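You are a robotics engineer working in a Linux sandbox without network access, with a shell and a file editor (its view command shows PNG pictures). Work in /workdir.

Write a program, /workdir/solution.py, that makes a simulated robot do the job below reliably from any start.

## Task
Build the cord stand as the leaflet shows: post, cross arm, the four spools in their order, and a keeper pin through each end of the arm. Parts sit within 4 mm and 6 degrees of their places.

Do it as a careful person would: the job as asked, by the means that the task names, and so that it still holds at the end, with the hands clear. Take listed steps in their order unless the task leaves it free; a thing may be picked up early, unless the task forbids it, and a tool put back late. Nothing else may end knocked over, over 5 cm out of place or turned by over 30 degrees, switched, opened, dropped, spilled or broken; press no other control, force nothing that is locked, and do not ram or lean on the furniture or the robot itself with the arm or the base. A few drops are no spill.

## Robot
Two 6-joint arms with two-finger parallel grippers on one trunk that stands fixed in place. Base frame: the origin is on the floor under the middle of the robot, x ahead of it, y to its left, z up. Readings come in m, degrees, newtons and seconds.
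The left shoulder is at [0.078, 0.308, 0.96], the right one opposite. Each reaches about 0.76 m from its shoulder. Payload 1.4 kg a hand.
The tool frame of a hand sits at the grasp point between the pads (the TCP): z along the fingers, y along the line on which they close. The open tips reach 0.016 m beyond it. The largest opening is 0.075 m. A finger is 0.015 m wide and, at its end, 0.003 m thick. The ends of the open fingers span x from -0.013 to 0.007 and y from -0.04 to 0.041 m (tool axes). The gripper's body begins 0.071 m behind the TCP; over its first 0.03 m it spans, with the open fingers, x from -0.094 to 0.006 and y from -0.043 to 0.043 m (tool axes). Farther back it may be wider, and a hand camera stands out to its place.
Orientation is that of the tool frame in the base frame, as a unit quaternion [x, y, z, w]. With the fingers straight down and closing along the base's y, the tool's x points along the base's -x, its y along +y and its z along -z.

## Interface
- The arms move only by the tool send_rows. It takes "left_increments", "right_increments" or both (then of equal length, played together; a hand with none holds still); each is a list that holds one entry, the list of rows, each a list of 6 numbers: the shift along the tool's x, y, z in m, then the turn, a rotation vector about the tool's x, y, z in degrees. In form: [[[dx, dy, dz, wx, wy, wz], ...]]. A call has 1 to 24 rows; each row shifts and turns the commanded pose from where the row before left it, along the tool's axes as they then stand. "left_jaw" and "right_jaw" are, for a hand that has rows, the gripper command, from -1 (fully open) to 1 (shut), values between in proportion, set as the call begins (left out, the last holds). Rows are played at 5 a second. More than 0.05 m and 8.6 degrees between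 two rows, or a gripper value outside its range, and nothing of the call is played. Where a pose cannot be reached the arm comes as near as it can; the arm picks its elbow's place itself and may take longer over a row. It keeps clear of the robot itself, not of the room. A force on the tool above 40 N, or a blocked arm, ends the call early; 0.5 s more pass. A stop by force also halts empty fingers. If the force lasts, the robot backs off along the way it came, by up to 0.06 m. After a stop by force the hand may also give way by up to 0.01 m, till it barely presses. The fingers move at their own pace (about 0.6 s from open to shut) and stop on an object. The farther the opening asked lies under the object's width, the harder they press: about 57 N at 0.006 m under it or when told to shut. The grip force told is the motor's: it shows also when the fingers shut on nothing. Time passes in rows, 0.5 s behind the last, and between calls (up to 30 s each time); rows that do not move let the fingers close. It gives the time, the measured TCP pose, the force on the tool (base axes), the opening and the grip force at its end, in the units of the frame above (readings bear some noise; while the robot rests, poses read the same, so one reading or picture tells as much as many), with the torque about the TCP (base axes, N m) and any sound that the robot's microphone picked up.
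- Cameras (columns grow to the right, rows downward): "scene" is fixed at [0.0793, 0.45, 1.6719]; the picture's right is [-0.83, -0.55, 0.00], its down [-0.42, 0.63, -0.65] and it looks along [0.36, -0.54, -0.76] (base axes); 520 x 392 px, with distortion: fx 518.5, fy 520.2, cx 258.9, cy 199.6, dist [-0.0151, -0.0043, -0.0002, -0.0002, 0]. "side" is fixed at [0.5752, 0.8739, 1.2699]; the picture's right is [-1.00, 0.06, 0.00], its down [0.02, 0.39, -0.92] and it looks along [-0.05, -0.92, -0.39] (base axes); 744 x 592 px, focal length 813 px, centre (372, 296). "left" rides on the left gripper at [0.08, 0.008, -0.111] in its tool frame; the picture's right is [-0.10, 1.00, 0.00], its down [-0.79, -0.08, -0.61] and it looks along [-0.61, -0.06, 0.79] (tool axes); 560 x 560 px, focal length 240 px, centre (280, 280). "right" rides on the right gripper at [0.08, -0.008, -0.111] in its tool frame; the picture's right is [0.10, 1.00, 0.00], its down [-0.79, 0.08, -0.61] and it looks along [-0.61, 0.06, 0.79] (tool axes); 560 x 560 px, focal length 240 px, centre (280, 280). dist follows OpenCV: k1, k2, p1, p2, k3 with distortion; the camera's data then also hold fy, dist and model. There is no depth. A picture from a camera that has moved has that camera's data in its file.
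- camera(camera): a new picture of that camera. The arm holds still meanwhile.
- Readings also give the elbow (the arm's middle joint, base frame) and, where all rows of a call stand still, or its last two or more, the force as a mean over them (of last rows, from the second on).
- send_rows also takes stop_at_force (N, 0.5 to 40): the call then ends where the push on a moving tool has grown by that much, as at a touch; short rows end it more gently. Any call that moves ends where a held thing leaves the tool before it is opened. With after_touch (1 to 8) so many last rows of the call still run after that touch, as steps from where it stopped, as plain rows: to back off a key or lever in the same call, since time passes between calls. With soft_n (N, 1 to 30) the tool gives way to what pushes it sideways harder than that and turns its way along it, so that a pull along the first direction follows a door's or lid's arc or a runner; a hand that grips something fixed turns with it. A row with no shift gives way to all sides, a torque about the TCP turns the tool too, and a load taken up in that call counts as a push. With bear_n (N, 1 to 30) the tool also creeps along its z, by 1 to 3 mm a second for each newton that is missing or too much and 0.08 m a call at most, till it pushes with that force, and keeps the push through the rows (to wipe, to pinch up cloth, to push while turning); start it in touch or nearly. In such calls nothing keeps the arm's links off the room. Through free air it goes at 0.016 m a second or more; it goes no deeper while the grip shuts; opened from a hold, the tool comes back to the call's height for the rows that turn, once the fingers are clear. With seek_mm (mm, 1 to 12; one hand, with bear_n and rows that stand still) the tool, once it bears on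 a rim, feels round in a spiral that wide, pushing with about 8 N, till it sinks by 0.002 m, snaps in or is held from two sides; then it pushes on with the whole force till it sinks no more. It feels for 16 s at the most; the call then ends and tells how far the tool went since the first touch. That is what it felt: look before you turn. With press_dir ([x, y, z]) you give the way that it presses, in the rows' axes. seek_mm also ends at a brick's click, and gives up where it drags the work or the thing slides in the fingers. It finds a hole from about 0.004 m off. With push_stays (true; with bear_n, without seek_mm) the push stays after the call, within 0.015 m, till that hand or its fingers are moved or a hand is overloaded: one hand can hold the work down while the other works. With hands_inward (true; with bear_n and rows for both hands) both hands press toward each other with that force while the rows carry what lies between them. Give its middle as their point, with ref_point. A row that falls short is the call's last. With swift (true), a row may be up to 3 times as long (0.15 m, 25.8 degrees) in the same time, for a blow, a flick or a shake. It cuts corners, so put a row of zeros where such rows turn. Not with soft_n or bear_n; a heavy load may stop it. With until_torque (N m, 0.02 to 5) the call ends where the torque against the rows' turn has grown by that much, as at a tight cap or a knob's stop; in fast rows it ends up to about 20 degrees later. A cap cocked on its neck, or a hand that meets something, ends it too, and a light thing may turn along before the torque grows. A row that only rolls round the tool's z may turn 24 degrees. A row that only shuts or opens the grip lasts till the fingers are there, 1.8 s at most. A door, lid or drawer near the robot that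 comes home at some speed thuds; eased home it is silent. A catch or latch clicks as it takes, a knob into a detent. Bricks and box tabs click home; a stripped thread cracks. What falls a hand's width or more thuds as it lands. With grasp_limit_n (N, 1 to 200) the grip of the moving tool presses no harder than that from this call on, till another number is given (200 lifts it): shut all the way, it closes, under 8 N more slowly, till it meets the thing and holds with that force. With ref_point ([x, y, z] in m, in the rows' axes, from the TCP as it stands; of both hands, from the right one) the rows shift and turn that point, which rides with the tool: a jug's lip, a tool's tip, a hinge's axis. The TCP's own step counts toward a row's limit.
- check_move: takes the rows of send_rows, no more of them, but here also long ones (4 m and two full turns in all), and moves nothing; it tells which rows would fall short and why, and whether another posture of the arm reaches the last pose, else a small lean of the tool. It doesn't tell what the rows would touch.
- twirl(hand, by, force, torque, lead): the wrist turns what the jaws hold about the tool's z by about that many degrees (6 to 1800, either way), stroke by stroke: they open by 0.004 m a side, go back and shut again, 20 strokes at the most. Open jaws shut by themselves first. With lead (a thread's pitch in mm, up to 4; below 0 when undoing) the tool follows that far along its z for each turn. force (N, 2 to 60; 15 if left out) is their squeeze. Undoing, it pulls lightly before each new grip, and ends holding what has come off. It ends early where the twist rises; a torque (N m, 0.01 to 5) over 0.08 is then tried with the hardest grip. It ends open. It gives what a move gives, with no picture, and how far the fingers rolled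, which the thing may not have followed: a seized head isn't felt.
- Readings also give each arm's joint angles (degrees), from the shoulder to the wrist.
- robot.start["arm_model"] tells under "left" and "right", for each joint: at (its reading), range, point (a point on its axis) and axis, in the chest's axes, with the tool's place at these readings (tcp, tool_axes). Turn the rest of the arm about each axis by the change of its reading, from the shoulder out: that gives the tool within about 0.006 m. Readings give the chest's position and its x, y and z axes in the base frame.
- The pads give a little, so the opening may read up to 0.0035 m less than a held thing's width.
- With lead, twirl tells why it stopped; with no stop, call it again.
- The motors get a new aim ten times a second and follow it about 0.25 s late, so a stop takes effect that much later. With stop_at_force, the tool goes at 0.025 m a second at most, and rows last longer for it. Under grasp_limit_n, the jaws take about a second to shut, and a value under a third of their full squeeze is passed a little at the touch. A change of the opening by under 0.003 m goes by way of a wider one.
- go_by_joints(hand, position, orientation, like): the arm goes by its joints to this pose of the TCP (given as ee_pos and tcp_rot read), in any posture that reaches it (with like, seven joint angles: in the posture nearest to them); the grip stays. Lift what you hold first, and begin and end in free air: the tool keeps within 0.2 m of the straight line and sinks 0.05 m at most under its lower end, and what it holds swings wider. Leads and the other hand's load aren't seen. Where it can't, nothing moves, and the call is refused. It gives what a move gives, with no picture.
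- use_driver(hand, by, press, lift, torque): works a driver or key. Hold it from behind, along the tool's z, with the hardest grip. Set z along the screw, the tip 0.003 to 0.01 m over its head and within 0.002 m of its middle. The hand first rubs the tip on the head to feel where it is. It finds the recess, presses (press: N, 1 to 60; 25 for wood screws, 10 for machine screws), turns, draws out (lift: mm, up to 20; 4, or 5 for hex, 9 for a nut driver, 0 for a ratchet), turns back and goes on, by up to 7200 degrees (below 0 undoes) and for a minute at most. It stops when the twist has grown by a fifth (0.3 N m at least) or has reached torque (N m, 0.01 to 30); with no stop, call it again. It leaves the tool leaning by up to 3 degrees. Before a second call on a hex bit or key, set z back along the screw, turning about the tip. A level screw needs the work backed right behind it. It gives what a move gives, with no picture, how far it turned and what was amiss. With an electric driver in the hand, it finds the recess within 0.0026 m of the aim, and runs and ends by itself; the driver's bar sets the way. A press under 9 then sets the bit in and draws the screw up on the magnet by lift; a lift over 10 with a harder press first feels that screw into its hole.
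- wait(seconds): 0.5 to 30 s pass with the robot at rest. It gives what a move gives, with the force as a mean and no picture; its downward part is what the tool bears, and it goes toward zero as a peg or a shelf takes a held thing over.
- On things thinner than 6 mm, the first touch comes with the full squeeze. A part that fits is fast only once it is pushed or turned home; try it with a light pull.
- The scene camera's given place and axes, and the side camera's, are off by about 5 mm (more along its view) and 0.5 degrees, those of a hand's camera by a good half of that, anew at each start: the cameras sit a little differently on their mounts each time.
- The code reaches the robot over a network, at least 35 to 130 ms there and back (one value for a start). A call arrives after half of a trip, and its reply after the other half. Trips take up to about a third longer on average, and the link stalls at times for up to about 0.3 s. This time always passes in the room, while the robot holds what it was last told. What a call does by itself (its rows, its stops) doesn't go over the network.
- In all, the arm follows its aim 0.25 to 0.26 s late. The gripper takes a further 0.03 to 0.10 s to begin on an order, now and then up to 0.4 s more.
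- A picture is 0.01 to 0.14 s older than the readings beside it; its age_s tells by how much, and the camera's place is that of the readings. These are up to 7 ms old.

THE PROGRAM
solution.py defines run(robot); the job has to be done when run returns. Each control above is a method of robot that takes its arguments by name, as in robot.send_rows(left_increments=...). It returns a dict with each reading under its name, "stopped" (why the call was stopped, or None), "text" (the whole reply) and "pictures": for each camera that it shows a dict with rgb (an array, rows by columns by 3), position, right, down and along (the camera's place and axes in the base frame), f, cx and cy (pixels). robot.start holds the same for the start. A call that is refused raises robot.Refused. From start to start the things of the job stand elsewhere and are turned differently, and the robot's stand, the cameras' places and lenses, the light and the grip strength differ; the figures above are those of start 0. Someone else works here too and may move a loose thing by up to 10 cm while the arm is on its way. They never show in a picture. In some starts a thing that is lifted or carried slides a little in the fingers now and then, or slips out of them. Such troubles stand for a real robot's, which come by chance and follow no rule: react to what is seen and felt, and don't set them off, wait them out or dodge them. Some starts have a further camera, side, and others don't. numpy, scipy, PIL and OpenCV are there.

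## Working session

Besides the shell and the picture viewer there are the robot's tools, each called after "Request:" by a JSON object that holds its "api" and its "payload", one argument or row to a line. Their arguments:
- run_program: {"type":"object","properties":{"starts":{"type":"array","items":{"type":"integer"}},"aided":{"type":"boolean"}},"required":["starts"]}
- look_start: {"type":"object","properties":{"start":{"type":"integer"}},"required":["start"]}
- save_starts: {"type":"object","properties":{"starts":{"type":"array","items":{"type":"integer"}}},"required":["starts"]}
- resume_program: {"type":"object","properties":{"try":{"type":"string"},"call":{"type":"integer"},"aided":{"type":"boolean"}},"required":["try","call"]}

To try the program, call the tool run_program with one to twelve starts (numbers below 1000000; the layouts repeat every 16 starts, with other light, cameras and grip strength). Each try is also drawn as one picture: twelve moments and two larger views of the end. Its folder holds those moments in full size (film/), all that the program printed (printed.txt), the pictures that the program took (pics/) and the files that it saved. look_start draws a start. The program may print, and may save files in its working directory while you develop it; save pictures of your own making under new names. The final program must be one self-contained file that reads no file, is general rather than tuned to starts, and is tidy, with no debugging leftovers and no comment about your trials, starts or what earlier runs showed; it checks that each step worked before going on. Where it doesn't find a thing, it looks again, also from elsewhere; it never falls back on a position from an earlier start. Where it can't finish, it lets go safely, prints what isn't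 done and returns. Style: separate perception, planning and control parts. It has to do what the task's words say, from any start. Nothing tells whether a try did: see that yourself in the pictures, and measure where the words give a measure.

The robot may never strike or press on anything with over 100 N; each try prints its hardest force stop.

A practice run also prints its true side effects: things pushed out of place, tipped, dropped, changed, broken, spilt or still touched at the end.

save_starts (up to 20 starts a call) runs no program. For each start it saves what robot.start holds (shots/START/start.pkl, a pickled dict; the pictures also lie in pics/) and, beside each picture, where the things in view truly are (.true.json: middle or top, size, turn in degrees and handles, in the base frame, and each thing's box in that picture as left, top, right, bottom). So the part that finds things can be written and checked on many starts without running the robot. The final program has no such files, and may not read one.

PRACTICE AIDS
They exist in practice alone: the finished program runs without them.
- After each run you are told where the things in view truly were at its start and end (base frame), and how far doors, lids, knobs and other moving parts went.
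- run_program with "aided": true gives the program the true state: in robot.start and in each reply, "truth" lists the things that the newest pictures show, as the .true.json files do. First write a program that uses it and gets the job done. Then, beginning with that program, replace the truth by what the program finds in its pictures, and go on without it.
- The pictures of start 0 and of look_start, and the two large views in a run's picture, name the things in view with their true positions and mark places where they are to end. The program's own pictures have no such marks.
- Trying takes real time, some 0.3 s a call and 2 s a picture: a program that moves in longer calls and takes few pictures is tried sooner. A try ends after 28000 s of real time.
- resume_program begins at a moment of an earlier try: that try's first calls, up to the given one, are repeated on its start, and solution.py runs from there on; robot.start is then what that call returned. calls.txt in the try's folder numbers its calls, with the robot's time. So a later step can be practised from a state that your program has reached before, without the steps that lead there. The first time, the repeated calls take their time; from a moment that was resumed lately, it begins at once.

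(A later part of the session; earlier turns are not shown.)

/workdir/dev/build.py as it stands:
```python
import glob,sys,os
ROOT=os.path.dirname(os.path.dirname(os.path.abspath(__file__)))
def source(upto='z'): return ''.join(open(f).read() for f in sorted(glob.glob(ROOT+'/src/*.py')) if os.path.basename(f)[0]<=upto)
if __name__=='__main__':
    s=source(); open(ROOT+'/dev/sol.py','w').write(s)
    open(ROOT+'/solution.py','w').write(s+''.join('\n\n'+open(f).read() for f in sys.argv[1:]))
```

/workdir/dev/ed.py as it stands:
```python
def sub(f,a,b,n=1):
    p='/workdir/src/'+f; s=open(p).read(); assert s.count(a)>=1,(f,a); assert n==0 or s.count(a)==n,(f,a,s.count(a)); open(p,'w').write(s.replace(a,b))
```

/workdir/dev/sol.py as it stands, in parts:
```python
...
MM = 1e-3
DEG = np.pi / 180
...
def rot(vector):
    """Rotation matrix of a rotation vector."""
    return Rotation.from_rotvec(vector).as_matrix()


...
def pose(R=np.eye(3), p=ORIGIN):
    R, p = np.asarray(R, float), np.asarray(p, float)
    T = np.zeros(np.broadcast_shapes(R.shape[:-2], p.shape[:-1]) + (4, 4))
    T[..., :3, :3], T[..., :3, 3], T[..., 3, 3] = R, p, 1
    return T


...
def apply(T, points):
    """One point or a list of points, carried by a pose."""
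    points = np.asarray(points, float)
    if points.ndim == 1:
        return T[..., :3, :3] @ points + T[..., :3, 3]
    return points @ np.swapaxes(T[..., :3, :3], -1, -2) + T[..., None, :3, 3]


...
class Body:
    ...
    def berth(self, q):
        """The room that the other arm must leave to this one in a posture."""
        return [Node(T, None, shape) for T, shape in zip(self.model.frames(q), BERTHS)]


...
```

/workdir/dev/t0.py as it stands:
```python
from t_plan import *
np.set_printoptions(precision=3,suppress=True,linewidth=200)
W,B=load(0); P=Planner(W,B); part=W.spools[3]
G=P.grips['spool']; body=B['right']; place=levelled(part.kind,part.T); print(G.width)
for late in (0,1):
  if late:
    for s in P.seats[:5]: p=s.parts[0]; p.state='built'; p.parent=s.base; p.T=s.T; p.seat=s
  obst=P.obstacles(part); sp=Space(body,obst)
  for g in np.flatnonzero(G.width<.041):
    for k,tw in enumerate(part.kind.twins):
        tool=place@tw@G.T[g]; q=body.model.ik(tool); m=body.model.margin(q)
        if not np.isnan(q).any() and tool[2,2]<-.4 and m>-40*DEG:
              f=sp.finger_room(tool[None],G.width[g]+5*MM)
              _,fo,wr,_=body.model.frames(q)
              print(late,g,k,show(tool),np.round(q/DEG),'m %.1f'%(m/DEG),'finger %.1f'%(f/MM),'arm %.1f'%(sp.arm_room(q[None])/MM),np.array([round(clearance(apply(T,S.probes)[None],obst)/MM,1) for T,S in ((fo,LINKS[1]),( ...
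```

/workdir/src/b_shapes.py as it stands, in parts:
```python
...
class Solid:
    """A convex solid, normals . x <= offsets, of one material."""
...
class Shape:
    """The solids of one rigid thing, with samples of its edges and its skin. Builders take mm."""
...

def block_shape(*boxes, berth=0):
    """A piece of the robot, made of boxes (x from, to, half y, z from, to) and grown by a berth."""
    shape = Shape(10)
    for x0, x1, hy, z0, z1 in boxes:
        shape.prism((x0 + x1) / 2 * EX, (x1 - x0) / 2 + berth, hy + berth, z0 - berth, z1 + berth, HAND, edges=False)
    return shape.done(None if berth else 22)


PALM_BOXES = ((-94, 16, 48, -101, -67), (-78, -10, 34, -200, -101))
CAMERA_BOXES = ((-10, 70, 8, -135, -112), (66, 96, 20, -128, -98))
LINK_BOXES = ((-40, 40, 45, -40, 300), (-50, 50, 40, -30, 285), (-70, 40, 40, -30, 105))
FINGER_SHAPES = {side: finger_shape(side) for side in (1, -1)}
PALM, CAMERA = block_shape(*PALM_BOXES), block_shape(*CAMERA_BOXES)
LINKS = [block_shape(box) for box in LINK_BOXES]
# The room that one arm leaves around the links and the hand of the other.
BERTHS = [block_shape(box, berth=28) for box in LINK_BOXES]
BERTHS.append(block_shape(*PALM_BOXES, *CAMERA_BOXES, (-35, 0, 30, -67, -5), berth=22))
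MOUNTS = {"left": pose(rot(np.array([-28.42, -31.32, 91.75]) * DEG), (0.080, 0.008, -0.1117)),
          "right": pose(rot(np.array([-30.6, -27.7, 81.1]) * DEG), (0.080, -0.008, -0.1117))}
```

View /workdir/v/ov.png

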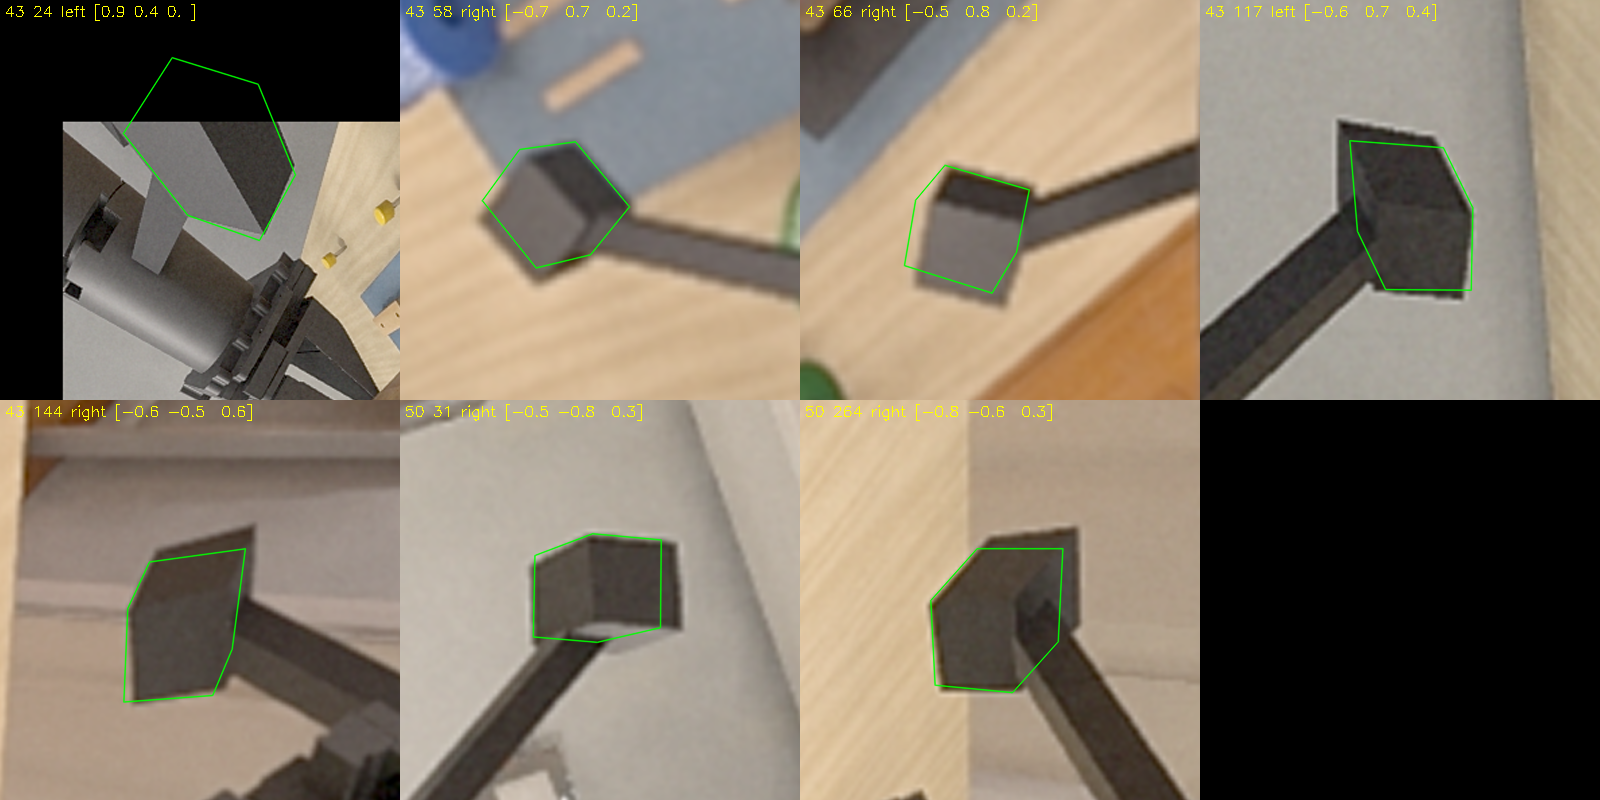

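```bash
cd /workdir/dev; python - <<'E'
from ed import sub
sub('b_shapes.py','''def block_shape(*boxes, berth=0):
    """A piece of the robot, made of boxes (x from, to, half y, z from, to) and grown by a berth."""
    shape = Shape(10)
''','''def block_shape(*boxes, berth=0, more=()):
    """A piece of the robot: boxes (x from, to, half y, z from, to), grown by a berth, and more solids."""
    shape = Shape(10)
    shape.solids += more
''')
sub('b_shapes.py','''CAMERA_BOXES = ((-10, 70, 8, -135, -112), (66, 96, 20, -128, -98))
''','''MOUNTS = {"left": pose(rot(np.array([-28.42, -31.32, 91.75]) * DEG), (0.080, 0.008, -0.1117)),
          "right": pose(rot(np.array([-30.6, -27.7, 81.1]) * DEG), (0.080, -0.008, -0.1117))}
CAMERA_STALK = (-10, 76, 8, -135, -112)
CAMERA_CASE = np.array(list(itertools.product((-10, 10), (-10, 10), (-21, 0)))) * MM
''')
sub('b_shapes.py','''PALM, CAMERA = block_shape(*PALM_BOXES), block_shape(*CAMERA_BOXES)
''','''PALM = block_shape(*PALM_BOXES)
CAMERA = block_shape(CAMERA_STALK, more=[Solid(np.vstack([apply(T, CAMERA_CASE) for T in MOUNTS.values()]), HAND)])
''')
sub('b_shapes.py','''BERTHS.append(block_shape(*PALM_BOXES, *CAMERA_BOXES, (-35, 0, 30, -67, -5), berth=22))
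MOUNTS = {"left": pose(rot(np.array([-28.42, -31.32, 91.75]) * DEG), (0.080, 0.008, -0.1117)),
          "right": pose(rot(np.array([-30.6, -27.7, 81.1]) * DEG), (0.080, -0.008, -0.1117))}
''','''BERTHS.append(block_shape(*PALM_BOXES, CAMERA_STALK, (66, 98, 20, -132, -100), (-35, 0, 30, -67, -5), berth=22))
''')
E
cd ..; python dev/build.py dev/tail.py; python dev/t0.py | grep -v "m -[1-9][0-9]"; python dev/t_plan.py 0
```

```text
[0.044 0.044 0.044 0.044 0.044 0.044 0.044 0.044 0.044 0.044 0.044 0.044 0.044 0.044 0.044 0.044 0.044 0.044 0.04  0.04  0.04  0.04  0.04  0.04 ]
0 19 4 tilt  50 az  -11 [ 26.  85.  23.  28. 118.  21.] m -2.6 finger 25.0 arm 0.9 [25.  25.  25.   8.9]
0 20 4 tilt  50 az  -11 [ 27.  79.  33.  25. 118.  21.] m 2.0 finger 25.0 arm -6.1 [25.  25.  25.   1.9]
0 21 3 tilt  55 az  -11 [ 27.  73.  48.  10. 120.  19.] m 9.7 finger 25.0 arm -7.2 [25.  25.  25.   0.8]
0 22 3 tilt  60 az  -10 [ 27.  72.  54.   0. 122.  17.] m 12.7 finger 25.0 arm -7.5 [25.  25.  25.   0.5]
0 22 4 tilt  50 az  -11 [ 26.  86.  17.  33. 118.  21.] m -5.8 finger 25.0 arm 2.8 [25.  25.  25.  10.8]
0 23 3 tilt  55 az  -11 [ 27.  75.  43.  13. 120.  19.] m 7.2 finger 25.0 arm 0.4 [25.  25.  25.   8.4]
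1 19 4 tilt  50 az  -11 [ 26.  85.  23.  28. 118.  21.] m -2.6 finger 25.0 arm 0.9 [11.2 24.4 25.   8.9]
1 20 4 tilt  50 az  -11 [ 27.  79.  33.  25. 118.  21.] m 2.0 finger 25.0 arm -6.1 [19.9 25.  25.   1.9]
1 21 3 tilt  55 az  -11 [ 27.  73.  48.  10. 120.  19.] m 9.7 finger 25.0 arm -7.2 [ 4.7  6.1 11.4  0.8]
1 22 4 tilt  50 az  -11 [ 26.  86.  17.  33. 118.  21.] m -5.8 finger 25.0 arm 2.8 [19.3 25.  25.  10.8]
1 23 3 tilt  55 az  -11 [ 27.  75.  43.  13. 120.  19.] m 7.2 finger 25.0 arm 0.4 [10.8 14.7 18.4  8.4]
layout 0 [ 0.53 -0.07]
   black spool  left  park cost  5.5 w 40 take[tilt  30 az  -30 open 20 c 1.0] give[tilt  40 az   -0 open 20 c 0.4] 1.2s
   green spool  NO WAY 0.6s [169.58   7.16  16.17]
   keeper pin   right fit  cost  4.6 w 13 take[tilt  36 az   66 open 20 c 0.0] give[tilt  60 az  -30 open  5 c 3.8] 2.6s
```

```bash
cd /workdir; ls; ls src dev runs; wc -l src/*.py
```

```text
dev
pics
runs
shots
solution.py
src
src_old1
start0
v
dev:
an1.py
an10.py
an11.py
an12.py
an13.py
an14.py
an15.py
an16.py
an17.py
an18.py
an2.py
an3.py
an4.py
an5.py
an6.py
an7.py
an8.py
an9.py
base0.py
build.py
cal1.py
cal2.py
cal3.py
calls.py
colour0.py
crop.py
draw.py
ed.py
fing.py
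fing2.py
lib.py
models_cal.py
mont.py
ov.py
p0_math.py
p1_kin.py
p2_shapes.py
p4_fit.py
replay.py
snap.py
sol.py
t0.py
t_col.py
t_col2.py
t_label.py
t_plan.py
t_start.py
t_why.py
tail.py
tr.py
w2.py
wire.py
x_fric.py
x_noise.py
x_rig.py

runs:
002_start2
003_start1
004_start1
005_start1
006_start17
006_start18
008_start18
008_start27
009_start33
009_start34
009_start35
009_start43
010_start34
011_start43
011_start50

src:
a_math.py
b_shapes.py
c_colour.py
d_fit.py
e_world.py
f_eyes.py
g_plan.py
h_arm.py
i_job.py
   215 src/a_math.py
   279 src/b_shapes.py
    43 src/c_colour.py
   260 src/d_fit.py
   244 src/e_world.py
   413 src/f_eyes.py
   526 src/g_plan.py
   114 src/h_arm.py
   514 src/i_job.py
  2608 total
```

```bash
cd /workdir; cat src/a_math.py src/b_shapes.py
```

```text
"""Builds the cord stand: post, cross arm, four spools and two keeper pins.

The file has four parts. Geometry holds the arms' kinematics and the parts' shapes. Perception
fits those shapes to pictures and learns from each picture where the hand truly is. Planning
chooses grasps, resting places and paths. Control drives the soft joints and runs the steps.
"""

import contextlib
import copy
import itertools

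import cv2
import numpy as np
from scipy.linalg import block_diag
from scipy.spatial import ConvexHull
from scipy.spatial.transform import Rotation

MM = 1e-3
DEG = np.pi / 180
EX, EY, EZ = np.eye(3)
ORIGIN = np.zeros(3)
POSE_UNITS = np.repeat([MM, DEG], 3)
SIDES = {"left": 1, "right": -1}


class Trouble(Exception):
    """A step did not work; it may be tried again after a new look."""


class Blocked(Trouble):
    """An arm met something and was stopped."""


# ============================================================================
# GEOMETRY
# ============================================================================
# Poses are 4 x 4 matrices. Most helpers also take stacks of them.

def unit(v):
    v = np.asarray(v, float)
    return v / (np.linalg.norm(v, axis=-1, keepdims=True) + 1e-12)


def norm(v):
    return np.linalg.norm(v, axis=-1)


def rot(vector):
    """Rotation matrix of a rotation vector."""
    return Rotation.from_rotvec(vector).as_matrix()


def spin(axis, angle):
    """Rotation matrix about the coordinate axis 0, 1 or 2."""
    angle = np.asarray(angle, float)
    i, j = (axis + 1) % 3, (axis + 2) % 3
    R = np.zeros(angle.shape + (3, 3))
    R[..., axis, axis] = 1
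    R[..., i, i] = R[..., j, j] = np.cos(angle)
    R[..., j, i] = np.sin(angle)
    R[..., i, j] = -R[..., j, i]
    return R


def pose(R=np.eye(3), p=ORIGIN):
    R, p = np.asarray(R, float), np.asarray(p, float)
    T = np.zeros(np.broadcast_shapes(R.shape[:-2], p.shape[:-1]) + (4, 4))
    T[..., :3, :3], T[..., :3, 3], T[..., 3, 3] = R, p, 1
    return T


def shift(x=0.0, y=0.0, z=0.0):
    return pose(p=(x, y, z))


def turn(axis, degrees):
    return pose(spin(axis, np.asarray(degrees) * DEG))


def inv(T):
    R = np.swapaxes(T[..., :3, :3], -1, -2)
    return pose(R, -(R @ T[..., :3, 3:])[..., 0])


def apply(T, points):
    """One point or a list of points, carried by a pose."""
    points = np.asarray(points, float)
    if points.ndim == 1:
        return T[..., :3, :3] @ points + T[..., :3, 3]
    return points @ np.swapaxes(T[..., :3, :3], -1, -2) + T[..., None, :3, 3]


def moved(T, offset):
    """The pose T carried along an offset that is given in the outer frame."""
    return pose(T[..., :3, :3], T[..., :3, 3] + offset)


def nudge(T, x):
    """The pose T shifted by x[:3] and turned by x[3:], both in its own axes."""
    return T @ pose(rot(x[..., 3:]), x[..., :3])


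def gap(A, B):
    """The x with nudge(A, x) == B."""
    D = inv(A) @ B
    return np.concatenate([D[..., :3, 3], Rotation.from_matrix(D[..., :3, :3]).as_rotvec()], -1)


def line(A, B, step=8 * MM):
    """Poses from A to B, both included, at most a step or three degrees apart."""
    x = gap(A, B)
    count = int(max(norm(x[:3]) / step, norm(x[3:]) / (3 * DEG))) + 2
    return nudge(A, np.linspace(0, 1, count)[:, None] * x)


def spread(*sigmas):
    """Covariance of a pose from three sigmas in mm and three in degrees, in its own axes."""
    return np.diag((np.array(sigmas, float) * POSE_UNITS) ** 2)


def adjoint(T):
    """Takes a small motion of the frame T, given in its own axes, into the outer frame's."""
    R = T[:3, :3]
    return np.block([[R, np.cross(T[:3, 3], R.T).T], [np.zeros((3, 3)), R]])


# ----------------------------------------------------------------------------
# Arm kinematics
# ----------------------------------------------------------------------------

REAL_JOINTS = [0, 1, 3, 4, 5, 6]


class Chain:
    """One arm: a swivel, three parallel pitch joints, a wrist yaw and a roll."""

    def __init__(self, start, side):
        model = start["arm_model"][side]
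        chest = np.array(start["chest position"], float)
        at = np.array(model["at"])[REAL_JOINTS] * DEG
        point = np.array(model["point"])[REAL_JOINTS] + chest
        axis = np.array(model["axis"])[REAL_JOINTS]
        self.limits = np.array(model["range"])[REAL_JOINTS] * DEG
        self.base = np.r_[point[0, :2], point[1, 2]]
        self.sign = np.ones(6)
        self.sign[0] = np.sign(axis[0, 2])
        plane = spin(2, self.sign[0] * at[0])
        local = (point - self.base) @ plane
        self.shoulder = local[1, 0]
        self.upper = norm(local[2] - local[1])
        fore = local[3] - local[2]
        self.fore = norm(fore)
        self.elbow_offset = np.arctan2(fore[0], fore[2]) - at[1] - at[2]
        link = plane @ spin(1, at[1:4].sum())
        self.wrist = (point[4] - point[3]) @ link[:, 2]
        self.sign[4] = np.sign(axis[4] @ link[:, 0])
        tool = np.array(model["tool_axes"]).T
        self.sign[5] = np.sign(axis[5] @ tool[:, 2])
        self.tcp = (np.array(model["tcp"]) + chest - point[3] - self.wrist * link[:, 2]) @ tool

    def frames(self, q):
        """Poses of the upper arm, the forearm, the wrist link and the tool; z runs along each."""
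        swivel = spin(2, self.sign[0] * q[..., 0])
        upper = pose(swivel @ spin(1, q[..., 1]), self.base + self.shoulder * swivel[..., 0])
        fore = upper @ pose(spin(1, q[..., 2] + self.elbow_offset), self.upper * EZ)
        wrist = fore @ pose(spin(1, q[..., 3] - self.elbow_offset), self.fore * EZ)
        hand = spin(0, self.sign[4] * (q[..., 4] - np.pi / 2)) @ spin(2, self.sign[5] * q[..., 5])
        return upper, fore, wrist, wrist @ pose(hand, self.wrist * EZ + hand @ self.tcp)

    def fk(self, q):
        return self.frames(q)[3]

    def jacobian(self, q, point=ORIGIN):
        """Per joint: the shift of a point, given in the tool frame, and the tool's turn (base axes)."""
        upper, fore, wrist, tool = self.frames(q)
        centre = apply(wrist, self.wrist * EZ)
        pivots = np.array([self.base, upper[:3, 3], fore[:3, 3], wrist[:3, 3], centre, centre])
        axes = np.array([EZ, upper[:3, 1], upper[:3, 1], upper[:3, 1], wrist[:3, 0], tool[:3, 2]])
        axes *= self.sign[:, None]
        return np.vstack([np.cross(axes, apply(tool, point) - pivots).T, axes.T])

    def ik(self, T):
        """Elbow-up joint angles for a tool pose, limits not checked; NaN beyond reach."""
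        R = T[..., :3, :3]
        centre = T[..., :3, 3] - R @ self.tcp - self.base
        swivel = np.arctan2(centre[..., 1], centre[..., 0])
        R = spin(2, -swivel) @ R
        pitch = np.arctan2(R[..., 0, 2], R[..., 2, 2]) % (2 * np.pi)
        dx = norm(centre[..., :2]) - self.shoulder - self.wrist * np.sin(pitch)
        dz = centre[..., 2] - self.wrist * np.cos(pitch)
        c = (dx * dx + dz * dz - self.upper ** 2 - self.fore ** 2) / (2 * self.upper * self.fore)
        bend = np.arccos(np.where(np.abs(c) < 1, c, np.nan))
        lean = np.arctan2(dx, dz) - np.arctan2(self.fore * np.sin(bend), self.upper + self.fore * c)
        elbow = bend - self.elbow_offset
        yaw = -np.arcsin(np.clip(R[..., 1, 2], -1, 1))
        rest = spin(0, -yaw) @ spin(1, -pitch) @ R
        return np.stack([self.sign[0] * swivel, lean, elbow, pitch - lean - elbow,
                         np.pi / 2 + self.sign[4] * yaw,
                         self.sign[5] * np.arctan2(rest[..., 1, 0], rest[..., 0, 0])], -1)

    def margin(self, q):
        """Angle left to the nearest joint limit, stretched elbow or wrist singularity."""
        left = np.minimum(q - self.limits[:, 0], self.limits[:, 1] - q).min(-1)
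        left = np.minimum(left, (q[..., 2] + self.elbow_offset - 15 * DEG) / 2)
        return np.nan_to_num(np.minimum(left, 72 * DEG - np.abs(q[..., 4] - np.pi / 2)), nan=-1.0)

    def weight_torque(self, q):
        """Torque of the arm's own weight about each joint, for links of about a kilogram."""
        upper, fore, wrist, tool = self.frames(q)
        hand = self.jacobian(q, -0.6 * self.tcp)[2] * -1.0
        out = spin(2, self.sign[0] * q[0])[:, 0]
        reach = np.array([upper[:3, 3], fore[:3, 3], wrist[:3, 3]]) @ out
        hand[1] += (reach[1] - reach[0]) / 2 + (reach[1] + reach[2]) / 2 - reach[0]
        hand[2] += (reach[2] - reach[1]) / 2
        return 9.81 * hand


# ----------------------------------------------------------------------------
# Shapes: what things look like and what room they take
# ----------------------------------------------------------------------------

(ANY, TABLE, BOARD, WOOD, PLATE, STEEL, HOLE, YELLOW, HAND,
 RED, BLACK, BLUE, GREEN, RED_CORD, BLACK_CORD, BLUE_CORD, GREEN_CORD) = range(17)
CORD = RED_CORD - RED


class Solid:
    """A convex solid, normals . x <= offsets, of one material."""

    def __init__(self, corners, stuff):
        self.hull = ConvexHull(corners)
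        planes = np.unique(self.hull.equations.round(7), axis=0)
        self.normals, self.offsets = planes[:, :3], -planes[:, 3]
        self.low, self.high = corners.min(0), corners.max(0)
        self.centre = (self.low + self.high) / 2
        self.radius = norm(corners - self.centre).max()
        self.stuff = stuff

    def entry(self, origin, rays):
        """How far each unit ray from the origin runs before it enters; inf for a miss."""
        rate = rays @ self.normals.T
        rate[np.abs(rate) < 1e-9] = 1e-9
        t = (self.offsets - self.normals @ origin) / rate
        near = np.where(rate < 0, t, -np.inf).max(1)
        far = np.where(rate < 0, np.inf, t).min(1)
        return np.where((near < far) & (near > 0), near, np.inf)

    def distance(self, points):
        """A lower bound of the distance to each point, negative inside."""
        return (points @ self.normals.T - self.offsets).max(1)

    def scatter(self, area_each, random):
        """Points strewn evenly over the surface, and their normals."""
        triangles = self.hull.points[self.hull.simplices]
        areas = np.cumsum(norm(np.cross(triangles[:, 1] - triangles[:, 0], triangles[:, 2] - triangles[:, 0]))) / 2
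        face = np.searchsorted(areas, np.arange(area_each / 2, areas[-1], area_each))
        shares = random.dirichlet(np.ones(3), len(face))
        return np.einsum("ij,ijk->ik", shares, triangles[face]), self.hull.equations[face, :3]


def outline(hx, hy, r=0.0):
    """Corners of a rounded rectangle, counter-clockwise."""
    n = 12 if r >= min(hx, hy) - 1e-9 else (4 if r > 0 else 0)
    corners = np.array([(sx * (hx - r) + r * np.cos(a), sy * (hy - r) + r * np.sin(a))
                        for k, (sx, sy) in enumerate(((1, 1), (-1, 1), (-1, -1), (1, -1)))
                        for a in (k + np.linspace(0, 1, n + 1)) * np.pi / 2])
    return corners[norm(corners - np.roll(corners, 1, 0)) > 1e-9]


def at_height(ring, z):
    return np.c_[ring, np.full(len(ring), z)]


class Shape:
    """The solids of one rigid thing, with samples of its edges and its skin. Builders take mm."""

    def __init__(self, spacing):
        self.spacing = spacing
        self.solids = []
        self._edges = []

    def _edge(self, a, b, face1, face2, out, stuff, kind):
        n = max(1, round(norm(b - a) / self.spacing))
        for t in (np.arange(n) + 0.5) / n:
            self._edges.append(np.r_[(a + t * (b - a)) * MM, unit(b - a), face1, face2, out,
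                                     norm(b - a) / n * MM, stuff, kind])

    def loft(self, low, high, stuff, rims=(0, 1), sharp_top=False, dark_side=False, edges=True):
        """The solid between two rings. A sharp top rim shows even where both its faces do."""
        every = 3 if len(low) >= 48 else 1
        self.solids.append(Solid(np.vstack([low[::every], high[::every]]) * MM, stuff))
        if not edges:
            return
        up = unit(np.cross(low[1] - low[0], low[2] - low[1]))
        sides = unit(np.cross(np.roll(low, -1, 0) - low, high - low))
        for i, side in enumerate(sides):
            j = (i + 1) % len(low)
            if 0 in rims:
                self._edge(low[i], low[j], side, -up, side - up, HOLE if dark_side else stuff, 0)
            if 1 in rims:
                self._edge(high[i], high[j], side, up, side + up, stuff, sharp_top)
            if not sharp_top:
                self._edge(low[i], high[i], sides[i - 1], side, sides[i - 1] + side, stuff, 0)

    def prism(self, centre, hx, hy, z0, z1, stuff, r=0.0, taper=1.0, axes=np.eye(3), **more):
        ring = outline(hx, hy, r)
        self.loft(at_height(ring, z0) @ axes.T + centre, at_height(ring * taper, z1) @ axes.T + centre,
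                  stuff, **more)

    def cylinder(self, centre, radius, z0, z1, stuff, **more):
        self.prism(centre, radius, radius, z0, z1, stuff, r=radius, **more)

    def mark(self, points, normals, stuff):
        """A closed outline on a surface, such as the mouth of a hole."""
        normals = np.broadcast_to(normals, points.shape)
        for normal, a, b in zip(normals, points, np.roll(points, -1, 0)):
            self._edge(a, b, normal, normal, unit((a + b) / 2 - points.mean(0)), stuff, 2)

    def flat_mark(self, centre, half, r, normal, stuff):
        self.mark(at_height(outline(half, half, r)[::2 if r else 1], 0) + centre, normal, stuff)

    def done(self, grain=None):
        """Finish the shape; with a grain (mm), also sample its skin that finely."""
        s = np.array(self._edges).reshape(-1, 18)
        self.points, self.tangents, self.face1, self.face2, self.out = (s[:, i:i + 3] for i in range(0, 15, 3))
        self.lengths, self.stuff = s[:, 15], s[:, 16].astype(int)
        self.sharp, self.marked = s[:, 17] > 0, s[:, 17] > 1
        self.corners = np.vstack([solid.hull.points for solid in self.solids])
        self.low, self.high = self.corners.min(0), self.corners.max(0)
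        self.centre = (self.low + self.high) / 2
        self.radius = norm(self.corners - self.centre).max()
        if grain:
            self._sample_skin(grain * MM)
        return self

    def _sample_skin(self, grain):
        random, area_each, rows = np.random.default_rng(0), grain ** 2 / 16, []
        for solid in self.solids:
            points, normals = solid.scatter(area_each, random)
            bare = self.distance(points + 0.2 * MM * normals) > 0
            rows.append(np.c_[points, normals, np.full(len(points), solid.stuff)][bare])
        rows = np.vstack(rows)
        cells = np.c_[np.floor(rows[:, :3] / grain), np.round(rows[:, 3:])]
        _, first, cell, count = np.unique(cells, axis=0, return_index=True, return_inverse=True, return_counts=True)
        mean = np.stack([np.bincount(cell.ravel(), column) for column in rows.T], 1) / count[:, None]
        self.skin, self.skin_normals = mean[:, :3], unit(mean[:, 3:6])
        self.skin_stuff, self.skin_area = rows[first, 6].astype(int), count * area_each
        extra = np.vstack([self.points, self.skin])
        thinned = np.unique(np.floor(extra / grain), axis=0, return_index=True)[1]
        self.probes = np.vstack([np.unique(self.corners.round(6), axis=0), extra[thinned]])

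    def distance(self, points, limit=0.05, floor_ease=1.0):
        """A lower bound of each point's distance, up to a limit. Floors count so many times as far."""
        least = np.full(len(points), limit)
        near = np.flatnonzero(((points > self.low - limit) & (points < self.high + limit)).all(1))
        points = points[near]
        for solid in self.solids if len(near) else ():
            boxed = norm(np.maximum(np.maximum(solid.low - points, points - solid.high), 0))
            some = np.flatnonzero(boxed < least[near])
            if len(some):
                exact = solid.distance(points[some])
                exact = np.where(boxed[some] > 0, np.maximum(exact, boxed[some]), exact)
                exact *= floor_ease if solid.stuff in (TABLE, BOARD, PLATE) else 1
                least[near[some]] = np.minimum(least[near[some]], exact)
        return least


ALONG_X = np.column_stack([EY, EZ, EX])
AGAINST_X = np.column_stack([EZ, EY, -EX])
AGAINST_Z = np.diag([1.0, -1.0, -1.0])

# Measures of the kit in mm. The board's frame lies on its top, the foot's under its plate.
BOARD_HALF, BOARD_THICK = (120, 340), 9
FOOT_ON_BOARD, HOLDER_ON_BOARD = (-40, 0, 0), (-75, -150, 0)
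PLATE_TOP, FOOT_TOP = 8, 36
POST_HALF, POST_SHOULDER, POST_TOP = 11, 104, 124
HUB_HALF, HUB_TOP, ROD_HEIGHT, ROD_RADIUS, ROD_END, PIN_HOLE = 17, 38, 27.5, 6, 124, 111
SPOOL_HALF, FLANGE_RADIUS, CORD_RADIUS = 20, 24, 22
HEAD_HALF, HEAD_RADIUS, SHAFT_RADIUS, PIN_TIP = 7.5, 6.4, 1.85, 30.5


def table_shape():
    shape = Shape(10)
    shape.prism(np.array([150, 0, 0]), 500, 900, -40, -BOARD_THICK, TABLE, edges=False)
    return shape.done()


def board_shape():
    """The work board with its cradle strips, its pin block and the post's holder."""
    shape = Shape(4)
    shape.prism(ORIGIN, *BOARD_HALF, -BOARD_THICK, 0, BOARD, rims=(1,), sharp_top=True)
    for x, y, side in itertools.product((-60.1, 50.2), (190.3, 275.3), (-14.55, 14.55)):
        shape.prism(np.array([x + side, y, 0]), 2.85, 21.9, 0, 3, WOOD)
    shape.prism(np.array([-75.1, -252.7, 0]), 13, 44.5, 0, 24, WOOD)
    for y in (-225.2, -280.2):
        shape.flat_mark([-75.1, y, 24], 2.9, 2.9, EZ, HOLE)
    shape.prism(np.array(HOLDER_ON_BOARD), 22, 22, 0, 16, WOOD, r=3)
    return shape.done()


def foot_shape():
    shape = Shape(3)
    shape.prism(ORIGIN, 59.7, 84.6, 0, PLATE_TOP - 0.4, PLATE, dark_side=True)
    shape.prism(ORIGIN, 30, 30, PLATE_TOP - 0.4, FOOT_TOP + 0.3, WOOD, r=3.7)
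    shape.flat_mark([0, 0, FOOT_TOP + 0.3], 11.15, 0, EZ, HOLE)
    for x, y in itertools.product((-21.05, 21.05), repeat=2):
        shape.flat_mark([x, y, FOOT_TOP], 3.9, 3.9, EZ, STEEL)
    return shape.done(10)


def post_shape():
    """The frame lies in the middle of the lower end."""
    shape = Shape(2)
    shape.prism(ORIGIN, POST_HALF, POST_HALF, 0, POST_SHOULDER + 0.3, WOOD, r=1.2)
    shape.prism(ORIGIN, 7, 7, POST_SHOULDER + 0.3, POST_TOP - 3, WOOD)
    shape.prism(ORIGIN, 7, 7, POST_TOP - 3, POST_TOP, WOOD, taper=0.76)
    return shape.done(7)


def arm_shape():
    """The frame lies in the mouth of the hub's socket, with x along the rod."""
    shape = Shape(2)
    shape.prism(ORIGIN, HUB_HALF - 0.2, HUB_HALF - 0.3, 0, HUB_TOP + 0.5, WOOD)
    shape.flat_mark(ORIGIN, 7.3, 0, -EZ, HOLE)
    centre = ROD_HEIGHT * EZ
    around = np.arange(16) * np.pi / 8
    x, y = 2.25 * np.cos(around), 2.25 * np.sin(around)
    z = np.sqrt(ROD_RADIUS ** 2 - y * y)
    for end, axes in ((1, ALONG_X), (-1, AGAINST_X)):
        shape.cylinder(centre, ROD_RADIUS, 0, ROD_END - 4.8, STEEL, axes=axes)
        shape.cylinder(centre, ROD_RADIUS, ROD_END - 4.8, ROD_END, STEEL, axes=axes, taper=0.59)
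        for up in (1, -1):
            shape.mark(np.c_[x + end * PIN_HOLE, y, up * z] + centre, unit(np.c_[0 * x, y, up * z]), HOLE)
    return shape.done(7)


def spool_shape(colour):
    """The frame lies in the middle, with z along the bore."""
    shape = Shape(2.5)
    shape.cylinder(ORIGIN, CORD_RADIUS, 3 - SPOOL_HALF, SPOOL_HALF - 3, colour + CORD)
    for end, axes in ((1, np.eye(3)), (-1, AGAINST_Z)):
        shape.cylinder(ORIGIN, FLANGE_RADIUS, SPOOL_HALF - 3, SPOOL_HALF, colour, axes=axes)
        shape.flat_mark([0, 0, end * SPOOL_HALF], 7.1, 7.1, end * EZ, HOLE)
    return shape.done(8)


def pin_shape():
    """The frame lies in the middle of the head, and the shaft runs along -z."""
    shape = Shape(1.5)
    shape.cylinder(ORIGIN, HEAD_RADIUS, 1 - HEAD_HALF, HEAD_HALF - 1, YELLOW)
    for axes in (np.eye(3), AGAINST_Z):
        shape.cylinder(ORIGIN, HEAD_RADIUS, HEAD_HALF - 1, HEAD_HALF, YELLOW, axes=axes, taper=0.84)
    shape.cylinder(ORIGIN, SHAFT_RADIUS, HEAD_HALF, PIN_TIP - 3.8, STEEL, axes=AGAINST_Z)
    shape.cylinder(ORIGIN, SHAFT_RADIUS, PIN_TIP - 3.8, PIN_TIP, STEEL, axes=AGAINST_Z, taper=0.42)
    return shape.done(3.5)


# Cross-sections of a finger in the tool frame: z, back x, front x, thickness.
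FINGER = ((-70, -62, 16.7, 15.7), (-53.5, -49.9, 9.5, 20.7), (-13.1, -26.3, 7.1, 6.7), (14.6, -6.3, 6.0, 2.6))


def finger_shape(side, sections=FINGER):
    """The frame is the tool's, shifted along y into the pad's face."""
    shape = Shape(2)
    rings = [np.array([(front, thick * (side > 0), z), (back, thick * (side > 0), z),
                       (back, -thick * (side < 0), z), (front, -thick * (side < 0), z)])
             for z, back, front, thick in sections]
    for k in range(len(rings) - 1):
        shape.loft(rings[k], rings[k + 1], HAND, rims=(1,) * (k == len(rings) - 2))
    return shape.done(7)


def block_shape(*boxes, berth=0, more=()):
    """A piece of the robot: boxes (x from, to, half y, z from, to), grown by a berth, and more solids."""
    shape = Shape(10)
    shape.solids += more
    for x0, x1, hy, z0, z1 in boxes:
        shape.prism((x0 + x1) / 2 * EX, (x1 - x0) / 2 + berth, hy + berth, z0 - berth, z1 + berth, HAND, edges=False)
    return shape.done(None if berth else 22)


PALM_BOXES = ((-94, 16, 48, -101, -67), (-78, -10, 34, -200, -101))
MOUNTS = {"left": pose(rot(np.array([-28.42, -31.32, 91.75]) * DEG), (0.080, 0.008, -0.1117)),
          "right": pose(rot(np.array([-30.6, -27.7, 81.1]) * DEG), (0.080, -0.008, -0.1117))}
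CAMERA_STALK = (-10, 76, 8, -135, -112)
CAMERA_CASE = np.array(list(itertools.product((-10, 10), (-10, 10), (-21, 0)))) * MM
LINK_BOXES = ((-40, 40, 45, -40, 300), (-50, 50, 40, -30, 285), (-70, 40, 40, -30, 105))
FINGER_SHAPES = {side: finger_shape(side) for side in (1, -1)}
PALM = block_shape(*PALM_BOXES)
CAMERA = block_shape(CAMERA_STALK, more=[Solid(np.vstack([apply(T, CAMERA_CASE) for T in MOUNTS.values()]), HAND)])
LINKS = [block_shape(box) for box in LINK_BOXES]
# The room that one arm leaves around the links and the hand of the other.
BERTHS = [block_shape(box, berth=28) for box in LINK_BOXES]
BERTHS.append(block_shape(*PALM_BOXES, CAMERA_STALK, (66, 98, 20, -132, -100), (-35, 0, 30, -67, -5), berth=22))
```

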